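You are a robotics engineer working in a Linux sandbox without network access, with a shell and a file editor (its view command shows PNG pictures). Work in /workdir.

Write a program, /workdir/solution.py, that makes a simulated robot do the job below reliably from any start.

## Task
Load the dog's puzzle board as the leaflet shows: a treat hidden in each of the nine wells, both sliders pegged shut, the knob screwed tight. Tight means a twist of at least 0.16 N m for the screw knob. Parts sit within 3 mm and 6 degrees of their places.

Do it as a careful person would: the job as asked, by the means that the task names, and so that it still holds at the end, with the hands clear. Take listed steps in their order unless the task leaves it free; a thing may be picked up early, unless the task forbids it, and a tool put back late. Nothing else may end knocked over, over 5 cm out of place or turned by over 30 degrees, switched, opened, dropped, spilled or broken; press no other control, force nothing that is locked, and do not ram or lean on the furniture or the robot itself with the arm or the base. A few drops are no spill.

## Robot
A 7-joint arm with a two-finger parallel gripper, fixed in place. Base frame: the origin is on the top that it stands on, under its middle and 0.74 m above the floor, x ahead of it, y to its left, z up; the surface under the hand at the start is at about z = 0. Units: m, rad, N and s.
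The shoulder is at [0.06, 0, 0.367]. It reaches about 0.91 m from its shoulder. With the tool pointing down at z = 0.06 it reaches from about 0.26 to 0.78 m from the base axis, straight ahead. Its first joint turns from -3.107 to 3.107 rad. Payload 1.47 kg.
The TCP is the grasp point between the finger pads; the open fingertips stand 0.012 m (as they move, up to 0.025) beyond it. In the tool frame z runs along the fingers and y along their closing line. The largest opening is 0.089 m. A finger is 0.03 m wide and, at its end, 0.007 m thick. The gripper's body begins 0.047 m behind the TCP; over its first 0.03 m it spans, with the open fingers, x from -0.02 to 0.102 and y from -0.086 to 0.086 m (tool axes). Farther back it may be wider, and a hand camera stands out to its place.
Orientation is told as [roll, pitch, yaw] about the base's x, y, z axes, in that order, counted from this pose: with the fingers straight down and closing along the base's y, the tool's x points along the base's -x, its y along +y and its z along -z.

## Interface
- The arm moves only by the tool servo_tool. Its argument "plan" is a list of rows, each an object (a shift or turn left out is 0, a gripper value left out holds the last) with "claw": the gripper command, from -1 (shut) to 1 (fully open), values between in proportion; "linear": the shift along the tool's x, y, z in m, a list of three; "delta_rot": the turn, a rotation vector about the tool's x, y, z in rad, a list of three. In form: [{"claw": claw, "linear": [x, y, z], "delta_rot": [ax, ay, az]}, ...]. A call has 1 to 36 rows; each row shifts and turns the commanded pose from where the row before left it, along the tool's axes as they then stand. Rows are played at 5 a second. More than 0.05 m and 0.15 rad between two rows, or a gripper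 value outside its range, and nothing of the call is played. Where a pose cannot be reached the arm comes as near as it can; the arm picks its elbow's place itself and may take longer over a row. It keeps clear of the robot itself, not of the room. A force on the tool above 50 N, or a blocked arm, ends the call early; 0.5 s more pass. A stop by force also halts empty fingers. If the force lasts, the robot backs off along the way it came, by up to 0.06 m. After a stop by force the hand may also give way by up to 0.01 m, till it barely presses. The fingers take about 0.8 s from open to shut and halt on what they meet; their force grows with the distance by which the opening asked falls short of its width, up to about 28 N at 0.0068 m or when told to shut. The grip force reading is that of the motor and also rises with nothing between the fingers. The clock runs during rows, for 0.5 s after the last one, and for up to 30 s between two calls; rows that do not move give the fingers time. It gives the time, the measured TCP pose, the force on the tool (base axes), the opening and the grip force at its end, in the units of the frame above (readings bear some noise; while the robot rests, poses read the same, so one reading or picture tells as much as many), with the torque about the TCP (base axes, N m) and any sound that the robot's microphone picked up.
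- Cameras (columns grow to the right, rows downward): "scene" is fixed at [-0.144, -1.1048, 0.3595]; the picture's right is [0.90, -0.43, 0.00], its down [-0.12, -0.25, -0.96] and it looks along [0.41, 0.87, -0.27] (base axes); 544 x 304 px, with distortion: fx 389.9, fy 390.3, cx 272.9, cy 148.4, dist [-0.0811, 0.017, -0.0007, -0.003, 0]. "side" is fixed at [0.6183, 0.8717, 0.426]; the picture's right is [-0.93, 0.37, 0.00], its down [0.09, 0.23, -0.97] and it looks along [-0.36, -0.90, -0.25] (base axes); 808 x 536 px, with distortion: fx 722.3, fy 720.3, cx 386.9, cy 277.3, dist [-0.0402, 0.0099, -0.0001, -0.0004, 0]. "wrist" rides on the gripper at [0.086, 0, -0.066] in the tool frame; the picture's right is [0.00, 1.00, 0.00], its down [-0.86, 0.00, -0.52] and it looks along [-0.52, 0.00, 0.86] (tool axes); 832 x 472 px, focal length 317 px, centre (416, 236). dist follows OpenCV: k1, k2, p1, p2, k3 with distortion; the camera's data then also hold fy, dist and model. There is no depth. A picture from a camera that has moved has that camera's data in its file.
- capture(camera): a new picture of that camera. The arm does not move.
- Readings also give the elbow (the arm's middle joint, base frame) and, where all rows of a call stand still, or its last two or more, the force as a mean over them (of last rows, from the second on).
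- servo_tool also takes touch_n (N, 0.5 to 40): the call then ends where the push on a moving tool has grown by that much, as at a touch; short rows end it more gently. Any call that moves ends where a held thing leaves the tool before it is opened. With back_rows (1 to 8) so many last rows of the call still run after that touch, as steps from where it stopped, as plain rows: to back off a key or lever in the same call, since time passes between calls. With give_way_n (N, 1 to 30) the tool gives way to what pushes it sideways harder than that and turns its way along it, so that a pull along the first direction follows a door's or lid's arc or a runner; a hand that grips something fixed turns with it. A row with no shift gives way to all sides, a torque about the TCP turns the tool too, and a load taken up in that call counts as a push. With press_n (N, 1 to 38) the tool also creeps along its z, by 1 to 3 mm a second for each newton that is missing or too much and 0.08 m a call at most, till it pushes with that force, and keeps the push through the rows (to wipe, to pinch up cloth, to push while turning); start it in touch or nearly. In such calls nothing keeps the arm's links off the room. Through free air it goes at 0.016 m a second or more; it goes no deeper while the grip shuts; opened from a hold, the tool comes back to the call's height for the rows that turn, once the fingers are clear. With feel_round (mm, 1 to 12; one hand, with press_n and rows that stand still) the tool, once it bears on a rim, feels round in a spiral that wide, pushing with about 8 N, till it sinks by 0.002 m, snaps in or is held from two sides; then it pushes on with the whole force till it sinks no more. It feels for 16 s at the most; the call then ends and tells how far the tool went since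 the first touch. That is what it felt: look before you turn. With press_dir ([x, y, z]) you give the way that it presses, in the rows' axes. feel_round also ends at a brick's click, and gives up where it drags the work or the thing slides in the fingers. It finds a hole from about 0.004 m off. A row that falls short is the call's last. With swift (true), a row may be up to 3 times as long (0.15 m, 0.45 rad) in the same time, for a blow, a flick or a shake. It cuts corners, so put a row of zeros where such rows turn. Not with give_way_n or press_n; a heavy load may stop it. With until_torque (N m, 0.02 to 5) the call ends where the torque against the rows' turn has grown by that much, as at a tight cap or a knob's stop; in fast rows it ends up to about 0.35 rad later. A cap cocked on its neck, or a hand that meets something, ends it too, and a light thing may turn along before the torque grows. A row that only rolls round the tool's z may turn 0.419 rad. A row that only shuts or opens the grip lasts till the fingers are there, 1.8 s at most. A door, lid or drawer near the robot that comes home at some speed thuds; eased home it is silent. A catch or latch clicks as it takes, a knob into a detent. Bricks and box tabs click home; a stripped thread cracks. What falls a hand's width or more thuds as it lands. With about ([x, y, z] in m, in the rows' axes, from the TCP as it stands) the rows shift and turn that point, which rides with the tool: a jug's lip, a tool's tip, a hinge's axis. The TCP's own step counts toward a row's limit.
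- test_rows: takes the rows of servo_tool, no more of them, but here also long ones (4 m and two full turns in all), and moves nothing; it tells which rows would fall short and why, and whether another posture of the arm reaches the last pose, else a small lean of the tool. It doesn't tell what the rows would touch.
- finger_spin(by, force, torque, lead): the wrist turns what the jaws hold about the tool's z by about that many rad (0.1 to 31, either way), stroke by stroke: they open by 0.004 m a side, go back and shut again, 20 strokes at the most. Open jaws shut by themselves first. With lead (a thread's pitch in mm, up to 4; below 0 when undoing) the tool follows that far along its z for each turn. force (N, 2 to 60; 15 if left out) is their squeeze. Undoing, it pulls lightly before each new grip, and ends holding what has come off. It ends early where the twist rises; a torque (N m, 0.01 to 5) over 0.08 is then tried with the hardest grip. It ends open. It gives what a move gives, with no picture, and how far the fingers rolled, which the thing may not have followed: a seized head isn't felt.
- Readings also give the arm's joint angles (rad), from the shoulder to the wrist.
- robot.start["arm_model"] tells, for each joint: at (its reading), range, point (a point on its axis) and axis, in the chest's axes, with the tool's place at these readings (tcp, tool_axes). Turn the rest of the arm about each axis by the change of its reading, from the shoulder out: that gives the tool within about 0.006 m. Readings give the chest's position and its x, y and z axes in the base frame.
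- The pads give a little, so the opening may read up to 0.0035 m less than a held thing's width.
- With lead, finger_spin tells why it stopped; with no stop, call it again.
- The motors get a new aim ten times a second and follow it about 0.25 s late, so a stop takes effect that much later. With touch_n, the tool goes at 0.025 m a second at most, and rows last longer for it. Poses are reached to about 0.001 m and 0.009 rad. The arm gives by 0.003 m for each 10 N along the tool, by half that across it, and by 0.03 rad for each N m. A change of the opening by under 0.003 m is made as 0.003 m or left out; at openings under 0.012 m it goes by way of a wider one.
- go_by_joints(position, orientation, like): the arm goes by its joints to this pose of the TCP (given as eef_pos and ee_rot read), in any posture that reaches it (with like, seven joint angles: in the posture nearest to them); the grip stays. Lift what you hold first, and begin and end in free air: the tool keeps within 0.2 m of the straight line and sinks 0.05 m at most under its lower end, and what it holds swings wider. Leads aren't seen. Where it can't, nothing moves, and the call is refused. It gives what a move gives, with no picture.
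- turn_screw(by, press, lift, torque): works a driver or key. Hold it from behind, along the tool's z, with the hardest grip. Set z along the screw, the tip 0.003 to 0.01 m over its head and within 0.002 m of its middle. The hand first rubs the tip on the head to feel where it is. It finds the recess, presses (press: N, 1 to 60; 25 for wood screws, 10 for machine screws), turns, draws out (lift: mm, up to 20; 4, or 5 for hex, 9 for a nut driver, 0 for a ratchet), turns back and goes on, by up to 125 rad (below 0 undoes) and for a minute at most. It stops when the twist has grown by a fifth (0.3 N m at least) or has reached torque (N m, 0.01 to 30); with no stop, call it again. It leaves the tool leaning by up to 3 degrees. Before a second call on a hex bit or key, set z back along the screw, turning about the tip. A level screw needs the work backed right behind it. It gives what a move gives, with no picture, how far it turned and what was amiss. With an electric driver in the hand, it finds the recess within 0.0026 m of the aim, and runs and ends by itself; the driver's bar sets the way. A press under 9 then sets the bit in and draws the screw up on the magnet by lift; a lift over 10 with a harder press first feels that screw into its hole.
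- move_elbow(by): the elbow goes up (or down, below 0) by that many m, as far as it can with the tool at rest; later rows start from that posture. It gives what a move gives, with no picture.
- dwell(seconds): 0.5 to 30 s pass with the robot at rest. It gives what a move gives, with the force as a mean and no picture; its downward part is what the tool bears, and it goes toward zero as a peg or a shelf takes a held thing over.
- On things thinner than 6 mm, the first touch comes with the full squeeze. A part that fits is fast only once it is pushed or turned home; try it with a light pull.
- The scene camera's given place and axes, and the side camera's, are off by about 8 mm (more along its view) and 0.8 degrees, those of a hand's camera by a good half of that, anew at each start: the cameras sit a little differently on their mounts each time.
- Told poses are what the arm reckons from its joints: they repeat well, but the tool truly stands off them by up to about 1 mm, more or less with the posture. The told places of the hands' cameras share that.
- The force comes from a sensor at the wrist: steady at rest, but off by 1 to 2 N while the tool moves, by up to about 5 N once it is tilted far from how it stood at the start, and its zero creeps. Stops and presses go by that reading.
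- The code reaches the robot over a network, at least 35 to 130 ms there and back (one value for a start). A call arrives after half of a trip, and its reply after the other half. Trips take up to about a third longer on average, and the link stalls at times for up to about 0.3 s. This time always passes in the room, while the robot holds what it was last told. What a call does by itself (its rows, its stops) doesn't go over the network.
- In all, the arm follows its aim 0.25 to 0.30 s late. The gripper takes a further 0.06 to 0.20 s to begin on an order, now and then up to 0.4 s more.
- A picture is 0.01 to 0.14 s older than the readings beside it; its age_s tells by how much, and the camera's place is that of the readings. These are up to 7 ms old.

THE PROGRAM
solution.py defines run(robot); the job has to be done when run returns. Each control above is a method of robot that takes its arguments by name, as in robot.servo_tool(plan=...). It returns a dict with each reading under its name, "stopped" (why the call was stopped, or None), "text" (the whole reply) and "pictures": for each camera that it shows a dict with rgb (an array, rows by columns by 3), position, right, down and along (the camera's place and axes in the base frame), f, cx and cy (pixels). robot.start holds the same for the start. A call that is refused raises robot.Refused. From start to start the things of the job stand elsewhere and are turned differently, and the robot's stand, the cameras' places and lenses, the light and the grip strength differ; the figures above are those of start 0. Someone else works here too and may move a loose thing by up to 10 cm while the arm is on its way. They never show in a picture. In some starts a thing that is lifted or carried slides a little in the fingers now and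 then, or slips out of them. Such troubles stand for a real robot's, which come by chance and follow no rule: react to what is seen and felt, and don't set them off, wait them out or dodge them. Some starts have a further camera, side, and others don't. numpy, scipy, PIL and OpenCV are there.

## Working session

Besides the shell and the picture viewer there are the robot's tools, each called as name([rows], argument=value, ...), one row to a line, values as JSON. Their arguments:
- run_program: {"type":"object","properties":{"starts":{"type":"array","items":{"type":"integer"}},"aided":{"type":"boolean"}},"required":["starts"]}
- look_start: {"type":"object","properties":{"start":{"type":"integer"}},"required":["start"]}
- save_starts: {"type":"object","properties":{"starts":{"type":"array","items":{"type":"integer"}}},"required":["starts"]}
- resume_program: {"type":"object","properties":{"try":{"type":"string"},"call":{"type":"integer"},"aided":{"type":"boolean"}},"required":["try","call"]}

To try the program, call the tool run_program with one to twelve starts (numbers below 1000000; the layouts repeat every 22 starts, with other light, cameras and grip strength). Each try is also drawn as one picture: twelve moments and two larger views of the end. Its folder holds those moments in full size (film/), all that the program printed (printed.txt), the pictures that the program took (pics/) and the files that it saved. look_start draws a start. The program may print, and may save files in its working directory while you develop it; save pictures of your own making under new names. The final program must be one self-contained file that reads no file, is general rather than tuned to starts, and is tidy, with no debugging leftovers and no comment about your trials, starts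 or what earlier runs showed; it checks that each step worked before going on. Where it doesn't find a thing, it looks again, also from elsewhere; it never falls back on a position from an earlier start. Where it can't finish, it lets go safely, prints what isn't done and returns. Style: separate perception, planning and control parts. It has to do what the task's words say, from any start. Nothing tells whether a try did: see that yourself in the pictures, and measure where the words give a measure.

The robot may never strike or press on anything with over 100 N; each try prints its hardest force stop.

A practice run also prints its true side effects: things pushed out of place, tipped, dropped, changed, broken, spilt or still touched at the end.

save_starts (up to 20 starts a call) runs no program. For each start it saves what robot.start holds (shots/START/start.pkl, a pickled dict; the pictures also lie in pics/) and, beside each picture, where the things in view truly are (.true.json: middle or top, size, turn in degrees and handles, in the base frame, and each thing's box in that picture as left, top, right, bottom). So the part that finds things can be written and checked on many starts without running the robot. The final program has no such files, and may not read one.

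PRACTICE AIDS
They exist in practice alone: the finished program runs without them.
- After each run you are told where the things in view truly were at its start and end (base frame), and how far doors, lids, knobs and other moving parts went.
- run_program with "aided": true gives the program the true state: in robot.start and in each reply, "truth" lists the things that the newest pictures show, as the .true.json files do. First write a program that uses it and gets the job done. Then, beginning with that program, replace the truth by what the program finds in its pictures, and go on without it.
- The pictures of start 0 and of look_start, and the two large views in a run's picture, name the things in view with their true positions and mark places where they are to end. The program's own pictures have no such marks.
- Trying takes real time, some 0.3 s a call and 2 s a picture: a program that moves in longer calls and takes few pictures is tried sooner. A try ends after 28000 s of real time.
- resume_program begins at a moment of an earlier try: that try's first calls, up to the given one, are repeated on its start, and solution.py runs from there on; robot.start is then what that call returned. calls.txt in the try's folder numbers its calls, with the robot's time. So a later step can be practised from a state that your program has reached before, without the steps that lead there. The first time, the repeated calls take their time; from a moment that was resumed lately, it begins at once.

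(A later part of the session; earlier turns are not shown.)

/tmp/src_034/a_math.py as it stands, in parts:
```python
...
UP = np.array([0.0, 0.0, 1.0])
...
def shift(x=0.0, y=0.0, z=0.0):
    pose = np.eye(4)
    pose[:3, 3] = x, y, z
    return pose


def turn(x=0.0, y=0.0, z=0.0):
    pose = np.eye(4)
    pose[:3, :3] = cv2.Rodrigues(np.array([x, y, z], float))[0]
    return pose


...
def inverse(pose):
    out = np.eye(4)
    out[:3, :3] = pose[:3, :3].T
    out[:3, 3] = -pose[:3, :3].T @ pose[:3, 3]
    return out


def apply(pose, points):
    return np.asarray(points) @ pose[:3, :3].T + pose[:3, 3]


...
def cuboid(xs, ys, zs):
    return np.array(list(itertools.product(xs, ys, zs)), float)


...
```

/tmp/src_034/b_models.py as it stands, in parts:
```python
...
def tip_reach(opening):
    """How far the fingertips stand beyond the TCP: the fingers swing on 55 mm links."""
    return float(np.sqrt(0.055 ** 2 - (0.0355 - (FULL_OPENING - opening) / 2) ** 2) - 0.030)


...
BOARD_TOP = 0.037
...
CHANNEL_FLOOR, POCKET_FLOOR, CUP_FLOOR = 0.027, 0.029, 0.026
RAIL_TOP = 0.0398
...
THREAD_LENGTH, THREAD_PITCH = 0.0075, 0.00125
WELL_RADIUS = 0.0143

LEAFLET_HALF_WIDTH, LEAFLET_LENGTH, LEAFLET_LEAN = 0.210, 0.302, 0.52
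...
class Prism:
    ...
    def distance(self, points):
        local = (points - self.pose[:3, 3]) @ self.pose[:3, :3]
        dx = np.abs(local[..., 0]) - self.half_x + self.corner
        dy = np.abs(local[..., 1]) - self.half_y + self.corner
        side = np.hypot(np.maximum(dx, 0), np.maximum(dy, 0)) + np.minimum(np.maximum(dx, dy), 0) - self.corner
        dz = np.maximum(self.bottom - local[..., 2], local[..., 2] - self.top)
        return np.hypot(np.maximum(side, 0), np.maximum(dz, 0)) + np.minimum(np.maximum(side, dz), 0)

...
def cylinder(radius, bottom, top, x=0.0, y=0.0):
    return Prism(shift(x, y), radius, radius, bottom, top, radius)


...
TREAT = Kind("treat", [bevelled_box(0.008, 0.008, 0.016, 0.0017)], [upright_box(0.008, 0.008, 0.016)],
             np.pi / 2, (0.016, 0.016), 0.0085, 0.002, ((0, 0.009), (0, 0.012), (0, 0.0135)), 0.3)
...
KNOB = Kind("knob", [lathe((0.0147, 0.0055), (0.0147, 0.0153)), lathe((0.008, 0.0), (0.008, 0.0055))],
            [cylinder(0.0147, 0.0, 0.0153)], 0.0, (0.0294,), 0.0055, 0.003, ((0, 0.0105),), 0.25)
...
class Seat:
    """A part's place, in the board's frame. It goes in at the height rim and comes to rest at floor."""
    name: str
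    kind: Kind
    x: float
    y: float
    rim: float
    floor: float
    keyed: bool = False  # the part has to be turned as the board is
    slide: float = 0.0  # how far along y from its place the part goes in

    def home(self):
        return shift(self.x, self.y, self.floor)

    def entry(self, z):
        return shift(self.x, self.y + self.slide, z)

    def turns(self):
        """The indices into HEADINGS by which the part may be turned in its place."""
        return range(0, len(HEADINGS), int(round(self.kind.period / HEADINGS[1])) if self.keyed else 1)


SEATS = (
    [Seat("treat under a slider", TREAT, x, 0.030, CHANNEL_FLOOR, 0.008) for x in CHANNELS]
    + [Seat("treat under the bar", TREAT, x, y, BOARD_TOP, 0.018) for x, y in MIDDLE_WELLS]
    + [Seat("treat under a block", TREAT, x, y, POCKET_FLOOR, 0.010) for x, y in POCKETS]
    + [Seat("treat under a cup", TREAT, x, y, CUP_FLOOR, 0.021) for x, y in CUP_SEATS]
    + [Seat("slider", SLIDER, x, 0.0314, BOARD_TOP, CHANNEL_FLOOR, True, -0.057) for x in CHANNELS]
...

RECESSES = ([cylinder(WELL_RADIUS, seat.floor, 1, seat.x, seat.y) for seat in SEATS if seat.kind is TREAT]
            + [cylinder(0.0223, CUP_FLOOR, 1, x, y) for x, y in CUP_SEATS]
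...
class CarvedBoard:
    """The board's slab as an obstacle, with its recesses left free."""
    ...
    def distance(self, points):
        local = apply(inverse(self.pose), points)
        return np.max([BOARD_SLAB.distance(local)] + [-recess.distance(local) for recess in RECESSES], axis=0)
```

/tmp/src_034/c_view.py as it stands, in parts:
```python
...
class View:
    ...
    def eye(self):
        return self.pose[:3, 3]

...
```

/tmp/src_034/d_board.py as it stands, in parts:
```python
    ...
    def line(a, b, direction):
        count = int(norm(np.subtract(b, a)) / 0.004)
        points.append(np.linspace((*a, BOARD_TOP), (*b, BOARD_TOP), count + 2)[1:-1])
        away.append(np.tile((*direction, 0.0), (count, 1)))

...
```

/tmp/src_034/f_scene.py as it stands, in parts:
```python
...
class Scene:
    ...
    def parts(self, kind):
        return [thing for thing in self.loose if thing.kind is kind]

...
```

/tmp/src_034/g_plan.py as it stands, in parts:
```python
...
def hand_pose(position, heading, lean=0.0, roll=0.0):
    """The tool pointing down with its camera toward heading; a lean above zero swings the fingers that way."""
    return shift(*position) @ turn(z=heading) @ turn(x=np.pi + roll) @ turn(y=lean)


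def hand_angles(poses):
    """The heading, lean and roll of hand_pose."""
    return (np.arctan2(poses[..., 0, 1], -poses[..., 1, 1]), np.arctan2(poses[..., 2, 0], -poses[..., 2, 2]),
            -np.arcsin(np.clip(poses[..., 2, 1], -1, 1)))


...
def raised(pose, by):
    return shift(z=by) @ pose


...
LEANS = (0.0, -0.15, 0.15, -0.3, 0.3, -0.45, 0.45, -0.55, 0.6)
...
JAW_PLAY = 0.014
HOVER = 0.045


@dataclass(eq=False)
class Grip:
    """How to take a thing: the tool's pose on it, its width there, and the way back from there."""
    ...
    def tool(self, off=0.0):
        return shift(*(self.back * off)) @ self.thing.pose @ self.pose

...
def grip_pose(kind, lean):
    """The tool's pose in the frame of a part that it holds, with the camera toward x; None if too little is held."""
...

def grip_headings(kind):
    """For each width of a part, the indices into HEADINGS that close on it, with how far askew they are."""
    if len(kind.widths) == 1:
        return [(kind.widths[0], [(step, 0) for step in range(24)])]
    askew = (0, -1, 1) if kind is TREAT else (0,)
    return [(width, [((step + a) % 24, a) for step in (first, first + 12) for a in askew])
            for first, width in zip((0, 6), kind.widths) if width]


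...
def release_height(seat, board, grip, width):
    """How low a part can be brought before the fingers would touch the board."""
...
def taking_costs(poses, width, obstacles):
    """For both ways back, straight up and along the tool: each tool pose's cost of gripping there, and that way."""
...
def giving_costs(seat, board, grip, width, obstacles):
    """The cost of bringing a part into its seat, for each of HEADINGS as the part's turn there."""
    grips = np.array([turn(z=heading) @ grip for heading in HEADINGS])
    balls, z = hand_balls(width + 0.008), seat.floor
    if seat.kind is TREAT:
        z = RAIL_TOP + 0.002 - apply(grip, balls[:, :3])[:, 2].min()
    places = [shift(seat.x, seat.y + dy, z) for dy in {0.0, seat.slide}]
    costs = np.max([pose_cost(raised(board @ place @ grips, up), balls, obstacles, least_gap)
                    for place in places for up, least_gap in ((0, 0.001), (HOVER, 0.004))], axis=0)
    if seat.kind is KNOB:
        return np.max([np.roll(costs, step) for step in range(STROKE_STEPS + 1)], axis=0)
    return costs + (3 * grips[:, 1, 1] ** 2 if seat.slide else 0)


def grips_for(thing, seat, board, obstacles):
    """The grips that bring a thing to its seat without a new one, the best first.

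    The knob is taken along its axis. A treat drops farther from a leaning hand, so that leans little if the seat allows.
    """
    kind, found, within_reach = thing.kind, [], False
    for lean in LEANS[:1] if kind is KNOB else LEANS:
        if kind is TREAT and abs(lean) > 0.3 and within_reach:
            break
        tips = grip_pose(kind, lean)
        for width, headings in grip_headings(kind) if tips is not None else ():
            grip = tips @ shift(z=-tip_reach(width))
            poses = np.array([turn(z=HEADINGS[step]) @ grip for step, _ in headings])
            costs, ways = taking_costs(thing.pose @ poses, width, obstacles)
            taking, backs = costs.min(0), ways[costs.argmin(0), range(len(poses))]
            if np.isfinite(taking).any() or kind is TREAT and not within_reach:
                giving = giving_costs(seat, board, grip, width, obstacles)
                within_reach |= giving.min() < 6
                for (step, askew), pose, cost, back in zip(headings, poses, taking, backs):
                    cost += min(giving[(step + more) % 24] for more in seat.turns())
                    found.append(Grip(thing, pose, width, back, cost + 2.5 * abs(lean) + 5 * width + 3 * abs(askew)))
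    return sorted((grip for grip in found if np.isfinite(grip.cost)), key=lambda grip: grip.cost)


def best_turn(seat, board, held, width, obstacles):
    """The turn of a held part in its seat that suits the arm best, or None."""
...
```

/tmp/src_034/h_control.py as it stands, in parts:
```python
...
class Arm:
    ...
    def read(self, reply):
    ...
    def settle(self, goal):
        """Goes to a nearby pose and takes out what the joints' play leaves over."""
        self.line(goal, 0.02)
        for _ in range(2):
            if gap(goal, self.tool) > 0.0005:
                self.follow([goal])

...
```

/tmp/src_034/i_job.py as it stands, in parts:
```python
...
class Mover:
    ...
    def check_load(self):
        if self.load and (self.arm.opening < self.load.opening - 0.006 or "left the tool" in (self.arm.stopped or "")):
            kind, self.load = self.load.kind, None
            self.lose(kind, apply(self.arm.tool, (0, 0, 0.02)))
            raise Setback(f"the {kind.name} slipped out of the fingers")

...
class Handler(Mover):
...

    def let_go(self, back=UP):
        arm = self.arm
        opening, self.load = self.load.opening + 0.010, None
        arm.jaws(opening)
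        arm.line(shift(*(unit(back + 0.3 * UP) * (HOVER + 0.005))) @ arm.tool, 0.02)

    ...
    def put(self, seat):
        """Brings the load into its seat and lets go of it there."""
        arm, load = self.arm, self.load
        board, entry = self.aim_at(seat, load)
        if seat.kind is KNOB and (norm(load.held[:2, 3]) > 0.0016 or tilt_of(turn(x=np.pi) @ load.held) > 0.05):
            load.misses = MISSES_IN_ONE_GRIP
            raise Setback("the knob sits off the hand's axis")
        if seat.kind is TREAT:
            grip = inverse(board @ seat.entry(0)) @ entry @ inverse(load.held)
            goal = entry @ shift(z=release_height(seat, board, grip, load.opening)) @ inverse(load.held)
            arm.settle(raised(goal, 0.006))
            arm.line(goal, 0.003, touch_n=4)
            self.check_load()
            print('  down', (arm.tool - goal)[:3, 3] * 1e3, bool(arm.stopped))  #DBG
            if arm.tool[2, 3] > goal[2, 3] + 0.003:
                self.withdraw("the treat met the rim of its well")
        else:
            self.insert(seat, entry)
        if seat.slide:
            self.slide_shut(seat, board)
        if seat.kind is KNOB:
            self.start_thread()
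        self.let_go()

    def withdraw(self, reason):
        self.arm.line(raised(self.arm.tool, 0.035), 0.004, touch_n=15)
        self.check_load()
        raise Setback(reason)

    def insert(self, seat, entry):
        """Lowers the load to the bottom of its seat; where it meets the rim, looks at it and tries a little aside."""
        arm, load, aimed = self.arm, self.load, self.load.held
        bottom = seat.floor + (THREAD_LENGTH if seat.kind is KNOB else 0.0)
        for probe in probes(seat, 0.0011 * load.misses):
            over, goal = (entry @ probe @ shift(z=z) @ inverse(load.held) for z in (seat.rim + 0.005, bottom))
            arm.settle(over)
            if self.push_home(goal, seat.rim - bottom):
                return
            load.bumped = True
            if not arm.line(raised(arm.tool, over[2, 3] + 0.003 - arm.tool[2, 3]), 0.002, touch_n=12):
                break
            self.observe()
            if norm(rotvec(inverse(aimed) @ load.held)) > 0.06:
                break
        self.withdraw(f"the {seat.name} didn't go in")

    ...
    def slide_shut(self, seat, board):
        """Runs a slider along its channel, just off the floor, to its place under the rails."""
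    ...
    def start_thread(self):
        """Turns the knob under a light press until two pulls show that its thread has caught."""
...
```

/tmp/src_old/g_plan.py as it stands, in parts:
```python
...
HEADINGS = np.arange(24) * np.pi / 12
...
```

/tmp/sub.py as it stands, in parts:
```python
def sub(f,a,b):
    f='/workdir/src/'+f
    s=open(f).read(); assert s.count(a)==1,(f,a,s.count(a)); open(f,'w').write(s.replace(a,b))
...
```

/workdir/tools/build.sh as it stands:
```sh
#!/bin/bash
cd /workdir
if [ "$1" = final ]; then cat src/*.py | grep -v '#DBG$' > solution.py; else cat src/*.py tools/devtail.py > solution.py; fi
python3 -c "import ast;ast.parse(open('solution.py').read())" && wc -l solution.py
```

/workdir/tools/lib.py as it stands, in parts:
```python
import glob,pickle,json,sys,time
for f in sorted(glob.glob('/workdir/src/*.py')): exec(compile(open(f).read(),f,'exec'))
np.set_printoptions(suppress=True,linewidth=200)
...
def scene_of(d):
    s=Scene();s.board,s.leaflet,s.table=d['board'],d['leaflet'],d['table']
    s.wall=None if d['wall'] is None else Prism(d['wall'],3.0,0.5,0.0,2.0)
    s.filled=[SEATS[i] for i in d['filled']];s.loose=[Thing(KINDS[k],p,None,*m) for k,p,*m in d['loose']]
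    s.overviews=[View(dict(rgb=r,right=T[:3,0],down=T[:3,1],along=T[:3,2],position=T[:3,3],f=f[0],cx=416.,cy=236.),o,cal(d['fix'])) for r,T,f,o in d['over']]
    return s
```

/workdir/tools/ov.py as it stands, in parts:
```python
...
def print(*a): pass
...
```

```bash
cd /workdir && cat /tmp/sub.py && cat > /tmp/p1.py <<'EOF'
exec(open('/tmp/sub.py').read())
import os; os.chdir('/workdir/src')
def rep(f,a,b):
    s=open(f).read(); assert s.count(a)==1,(f,a,s.count(a)); open(f,'w').write(s.replace(a,b))
rep('b_models.py',"WELL_RADIUS = 0.0143\n","WELL_RADIUS, SNUG_WELL_RADIUS = 0.0143, 0.0124\n")
rep('b_models.py',"""    slide: float = 0.0  # how far along y from its place the part goes in
""","""    slide: float = 0.0  # how far along y from its place the part goes in
    snug: bool = False  # a well so narrow that a treat may jam in it if it is dropped
""")
rep('b_models.py','x, y, CUP_FLOOR, 0.021) for','x, y, CUP_FLOOR, 0.021, snug=True) for')
rep('b_models.py',"""[cylinder(WELL_RADIUS, seat.floor, 1, seat.x, seat.y) for seat in SEATS if seat.kind is TREAT]""",
"""[cylinder(SNUG_WELL_RADIUS if s.snug else WELL_RADIUS, s.floor, 1, s.x, s.y) for s in SEATS if s.kind is TREAT]""")
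rep('g_plan.py',"""HOVER = 0.045
""","""HOVER = 0.045
DIP, DIP_LEAN, DIP_PLAY = 0.003, 0.4, 0.004  # how deep a treat is set into a snug well, the hand's lean, how far it opens
""")
rep('g_plan.py','''def grip_headings(kind):''','''def dipping_pose(lean):
    """The same for a treat held by the low corners of leaning fingers, which fit into the recess round a snug well."""
    return hand_pose((0, 0, 0.0095), 0, lean) @ shift(x=np.copysign(0.0063, lean))


def dips_in(seat, grip, width):
    """Whether the fingers, in this grip, can set a treat down in its snug well and open there."""
    backs = cuboid(np.linspace(-0.015, 0.015, 16), ((width + DIP_PLAY) / 2 + 0.007,), tip_reach(width) - np.arange(7) * 0.002)
    return seat.snug and CarvedBoard(np.eye(4)).distance(apply(seat.entry(seat.rim - DIP) @ grip, backs)).min() > 0


def grip_headings(kind):''')
rep('g_plan.py','''    if seat.kind is TREAT:
        z = RAIL_TOP''','''    if dips_in(seat, grip, width):
        z, obstacles = seat.rim - DIP, [o for o in obstacles if o.top > BOARD_TOP]
    elif seat.kind is TREAT:
        z = RAIL_TOP''')
s=open('g_plan.py').read()
a=s.index("    kind, found, within_reach = thing.kind, [], False"); b=s.index("    return sorted((grip for grip in found if np.isfinite(grip.cost)), key=lambda grip: grip.cost)\n\n\ndef best_turn")
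s=s[:a]+'''    kind, found, within_reach = thing.kind, [], False
    choices = [(dipping_pose(lean), -3.0) for lean in (-DIP_LEAN, DIP_LEAN) if seat.snug]
    choices += [(grip_pose(kind, lean), abs(lean)) for lean in (LEANS[:1] if kind is KNOB else LEANS)]
    for tips, price in choices:
        if kind is TREAT and price > 0.3 and within_reach:
            break
        for width, headings in grip_headings(kind) if tips is not None else ():
            grip = tips @ shift(z=-tip_reach(width))
            poses = np.array([turn(z=HEADINGS[step]) @ grip for step, _ in headings])
            costs, ways = taking_costs(thing.pose @ poses, width, obstacles)
            taking, backs = costs.min(0), ways[costs.argmin(0), range(len(poses))]
            if np.isfinite(taking).any() or kind is TREAT and not within_reach:
                giving = giving_costs(seat, board, grip, width, obstacles)
                within_reach |= price >= 0 and giving.min() < 6
                for (step, askew), pose, cost, back in zip(headings, poses, taking, backs):
                    cost += min(giving[(step + more) % 24] for more in seat.turns())
                    found.append(Grip(thing, pose, width, back, cost + 2.5 * price + 5 * width + 3 * abs(askew)))
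'''+s[b:]
s=s.replace("dipping_pose(lean), -3.0)","dipping_pose(lean), -1.2)")
open('g_plan.py','w').write(s)
rep('i_job.py','''    def let_go(self, back=UP):
        arm = self.arm
        opening, self.load = self.load.opening + 0.010, None''','''    def let_go(self, back=UP, play=0.010):
        arm = self.arm
        opening, self.load = self.load.opening + play, None''')
s=open('i_job.py').read()
a=s.index("        if seat.kind is TREAT:\n            grip = inverse"); b=s.index("    def withdraw(self")
s=s[:a]+'''        grip = inverse(board @ seat.entry(0)) @ entry @ inverse(load.held)
        if dips_in(seat, grip, load.opening):
            self.insert(seat, entry, seat.rim - DIP)
            return self.let_go(play=DIP_PLAY)
        if seat.kind is TREAT:
            self.hold_over(entry @ shift(z=release_height(seat, board, grip, load.opening)) @ inverse(load.held))
        else:
            self.insert(seat, entry, seat.floor + THREAD_LENGTH * (seat.kind is KNOB))
        if seat.slide:
            self.slide_shut(seat, board)
        if seat.kind is KNOB:
            self.start_thread()
        self.let_go()

    def hold_over(self, goal):
        """Brings a treat down to where it is let fall into its well."""
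        arm = self.arm
        arm.settle(raised(goal, 0.006))
        arm.line(goal, 0.003, touch_n=4)
        self.check_load()
        print('  down', (arm.tool - goal)[:3, 3] * 1e3, bool(arm.stopped))  #DBG
        if arm.tool[2, 3] > goal[2, 3] + 0.003:
            self.withdraw("the treat met the rim of its well")

'''+s[b:]
open('i_job.py','w').write(s)
rep('i_job.py','''    def insert(self, seat, entry):
        """Lowers the load to the bottom of its seat; where it meets the rim, looks at it and tries a little aside."""
        arm, load, aimed = self.arm, self.load, self.load.held
        bottom = seat.floor + (THREAD_LENGTH if seat.kind is KNOB else 0.0)
''','''    def insert(self, seat, entry, bottom):
        """Lowers the load into its seat; where it meets the rim, looks at it and tries a little aside."""
        arm, load, aimed = self.arm, self.load, self.load.held
''')
EOF
python3 /tmp/p1.py && cat > /tmp/e6.py <<'EOF'
exec(open('/workdir/tools/lib.py').read())
for lean in (-0.4,0.4):
    g=dipping_pose(lean)@shift(z=-tip_reach(0.016))
    backs = cuboid(np.linspace(-0.015, 0.015, 16), ((0.015 + DIP_PLAY) / 2 + 0.007,), tip_reach(0.016) - np.arange(7) * 0.002)
    print(lean,[round(CarvedBoard(np.eye(4)).distance(apply(SEATS[6].entry(0.023)@shift(dx,0,dz) @ g, backs)).min()*1e3,1) for dx,dz in ((0,0),(0.0015,0),(-0.0015,0),(0,0.001),(0,-0.001))])
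seen=set()
for run in sorted(glob.glob('/workdir/runs/02[0149]*')+glob.glob('/workdir/runs/034*'))[::-1]:
    n=int(run.split('start')[1])%22
    if n in seen: continue
    try: S=pickle.load(open(run+'/states.pkl','rb'))
    except Exception: continue
    out=[]
    for first in (False,True):
      row=[]
      for k in (6,7,8):
        D=[d for d in S.values() if len(d['filled'])==k-6*first and d['load'] is None and d['fix'] is not None and len(d['loose'])>10]
        if not D: continue
        d=dict(D[-1],over=[]);sc=scene_of(d)
        G=sorted((g for t in sc.parts(TREAT) for g in grips_for(t,SEATS[k],sc.board,sc.obstacles(t))[:30]),key=lambda g:g.cost)
        dip=[g for g in G if abs(abs(hand_angles(g.pose)[1])-0.4)<0.01];reg=[g for g in G if g not in dip]
        row.append('%+.1f %.1f/%.1f'%(hand_angles(G[0].pose)[1],dip[0].cost+3 if dip else 99,reg[0].cost if reg else 99))
      out.append(row)
    if out[0]: seen.add(n);print(n,out,flush=True)
EOF
python3 /tmp/e6.py
```

```text
def sub(f,a,b):
    f='/workdir/src/'+f
    s=open(f).read(); assert s.count(a)==1,(f,a,s.count(a)); open(f,'w').write(s.replace(a,b))
def between(f,a,b,new):
    f='/workdir/src/'+f
    s=open(f).read(); assert s.count(a)==1,(f,a,s.count(a)); i=s.index(a); j=s.index(b,i+1) if b else len(s); open(f,'w').write(s[:i]+new+s[j:])
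-0.4 [np.float64(1.5), np.float64(1.3), np.float64(0.8), np.float64(1.7), np.float64(0.6)]
0.4 [np.float64(1.5), np.float64(0.8), np.float64(1.3), np.float64(1.7), np.float64(0.6)]Traceback (most recent call last):
  File "/tmp/e6.py", line 21, in <module>
    row.append('%+.1f %.1f/%.1f'%(hand_angles(G[0].pose)[1],dip[0].cost+3 if dip else 99,reg[0].cost if reg else 99))
                                              ~^^^
IndexError: list index out of range
```

```bash
cd /workdir && sed -i "s/d=dict(D\[-1\],over=\[\])/d=dict(max(D[::-1],key=lambda d:sum(t[0]==6 for t in d['loose'])),over=[])/; s/        dip=\[g/        if not G: continue\n        dip=[g/" /tmp/e6.py && python3 /tmp/e6.py
```

```text
-0.4 [np.float64(1.5), np.float64(1.3), np.float64(0.8), np.float64(1.7), np.float64(0.6)]
0.4 [np.float64(1.5), np.float64(0.8), np.float64(1.3), np.float64(1.7), np.float64(0.6)]
19 [['-0.4 1.0/2.4', '-0.4 0.8/2.5', '-0.4 1.0/2.9'], ['-0.4 0.7/1.7', '-0.4 0.4/1.8', '-0.4 0.6/2.0']]
1 [['-0.4 0.7/1.6', '-0.4 1.1/1.7', '-0.4 1.6/1.8'], ['-0.4 0.5/1.4', '-0.4 0.9/1.6', '-0.4 1.3/1.7']]
11 [['-0.4 1.1/2.4', '-0.4 0.8/2.4', '-0.4 1.0/2.4'], ['-0.4 0.8/1.7', '-0.4 0.4/2.1', '-0.4 0.6/2.2']]
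20 [['-0.4 0.5/1.6', '-0.4 0.7/1.6', '-0.4 0.8/1.6'], ['-0.4 0.4/1.6', '-0.4 0.6/1.6', '-0.4 0.5/1.6']]
21 [['-0.4 1.2/2.5', '-0.4 1.3/2.8', '-0.4 0.9/1.3'], ['-0.4 0.5/1.6', '-0.4 0.4/1.6', '-0.4 0.5/1.6']]
18 [['-0.4 1.1/2.4', '-0.4 1.0/2.6', '-0.4 1.4/2.8'], ['-0.4 0.6/1.6', '-0.4 0.4/1.6', '-0.4 0.9/1.7']]
17 [['-0.4 0.5/1.6', '-0.4 0.7/2.3', '-0.4 1.1/2.6'], ['-0.4 0.4/1.6', '-0.4 0.3/1.6', '-0.4 0.5/1.6']]
13 [['-0.4 0.4/1.6', '-0.4 0.3/1.9', '-0.4 0.5/1.9'], ['-0.4 0.4/1.6', '-0.4 0.3/1.6', '-0.4 0.5/1.6']]
10 [['-0.4 0.4/1.6', '-0.4 0.4/1.6', '-0.4 1.9/4.6'], ['-0.4 0.4/1.6', '-0.4 0.4/1.6', '-0.4 0.5/1.6']]
9 [['+0.4 1.3/2.7', '+0.4 1.4/2.8', '+0.4 1.7/3.4'], ['+0.4 1.3/1.1', '+0.4 1.4/1.1', '+0.4 1.6/1.1']]
7 [['-0.4 0.5/1.6', '-0.4 0.4/1.6', '-0.4 0.5/1.6'], ['-0.4 0.5/1.6', '-0.4 0.3/1.1', '-0.4 0.3/1.1']]
4 [['-0.4 0.8/2.2', '-0.4 1.0/2.4', '-0.4 3.6/6.1'], ['-0.4 0.6/1.6', '-0.4 0.6/1.6', '-0.4 0.4/1.6']]
2 [['-0.4 0.5/2.9', '-0.4 0.3/2.9', '-0.4 1.2/3.1'], ['-0.4 0.5/2.1', '-0.4 0.3/2.1', '-0.4 0.5/2.1']]
0 [['-0.4 1.1/2.4', '-0.4 1.0/4.2', '-0.4 1.8/5.8'], ['-0.4 0.6/2.1', '-0.4 0.3/2.1', '-0.4 0.7/2.3']]
16 [['-0.4 0.5/2.9', '-0.4 0.3/3.0', '-0.4 1.1/4.1'], ['-0.4 0.4/2.1', '-0.4 0.3/2.1', '-0.4 0.4/2.1']]
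12 [['-0.4 0.5/2.4', '-0.4 0.3/2.5', '-0.4 0.9/3.1'], ['-0.4 0.5/2.1', '-0.4 0.3/2.1', '-0.4 0.5/2.1']]
5 [['-0.4 0.5/1.6', '-0.4 0.5/1.6', '-0.4 0.7/1.7'], ['-0.4 0.4/1.6', '-0.4 0.3/1.6', '-0.4 0.4/1.6']]
3 [['-0.4 0.8/2.4', '-0.4 0.7/3.0', '-0.4 0.9/3.1'], ['-0.4 0.5/2.1', '-0.4 0.4/2.1', '-0.4 0.6/2.3']]
15 [['-0.4 0.9/2.1', '-0.4 0.7/2.3', '-0.4 1.0/2.4'], ['-0.4 0.9/1.6', '-0.4 0.5/1.6', '-0.4 0.5/2.1']]
14 [['-0.4 0.9/1.7', '-0.4 0.7/1.7', '-0.4 0.8/1.7'], ['-0.4 0.7/1.5', '-0.4 0.4/1.1', '-0.4 0.5/1.2']]
8 [['-0.4 1.7/3.0', '-0.4 1.3/3.7', '-0.4 1.8/4.7'], ['-0.4 0.7/1.7', '-0.4 0.4/1.9', '-0.4 0.6/1.9']]
6 [['-0.4 0.9/1.6', '-0.4 0.8/1.7', '-0.4 0.9/1.7'], ['-0.4 0.6/1.5', '-0.4 0.5/1.6', '-0.4 0.7/1.6']]
```

```bash
cd /workdir && echo 'SEATS[:] = SEATS[6:9]' > dev.py && tools/build.sh
```

```text
2612 solution.py
```

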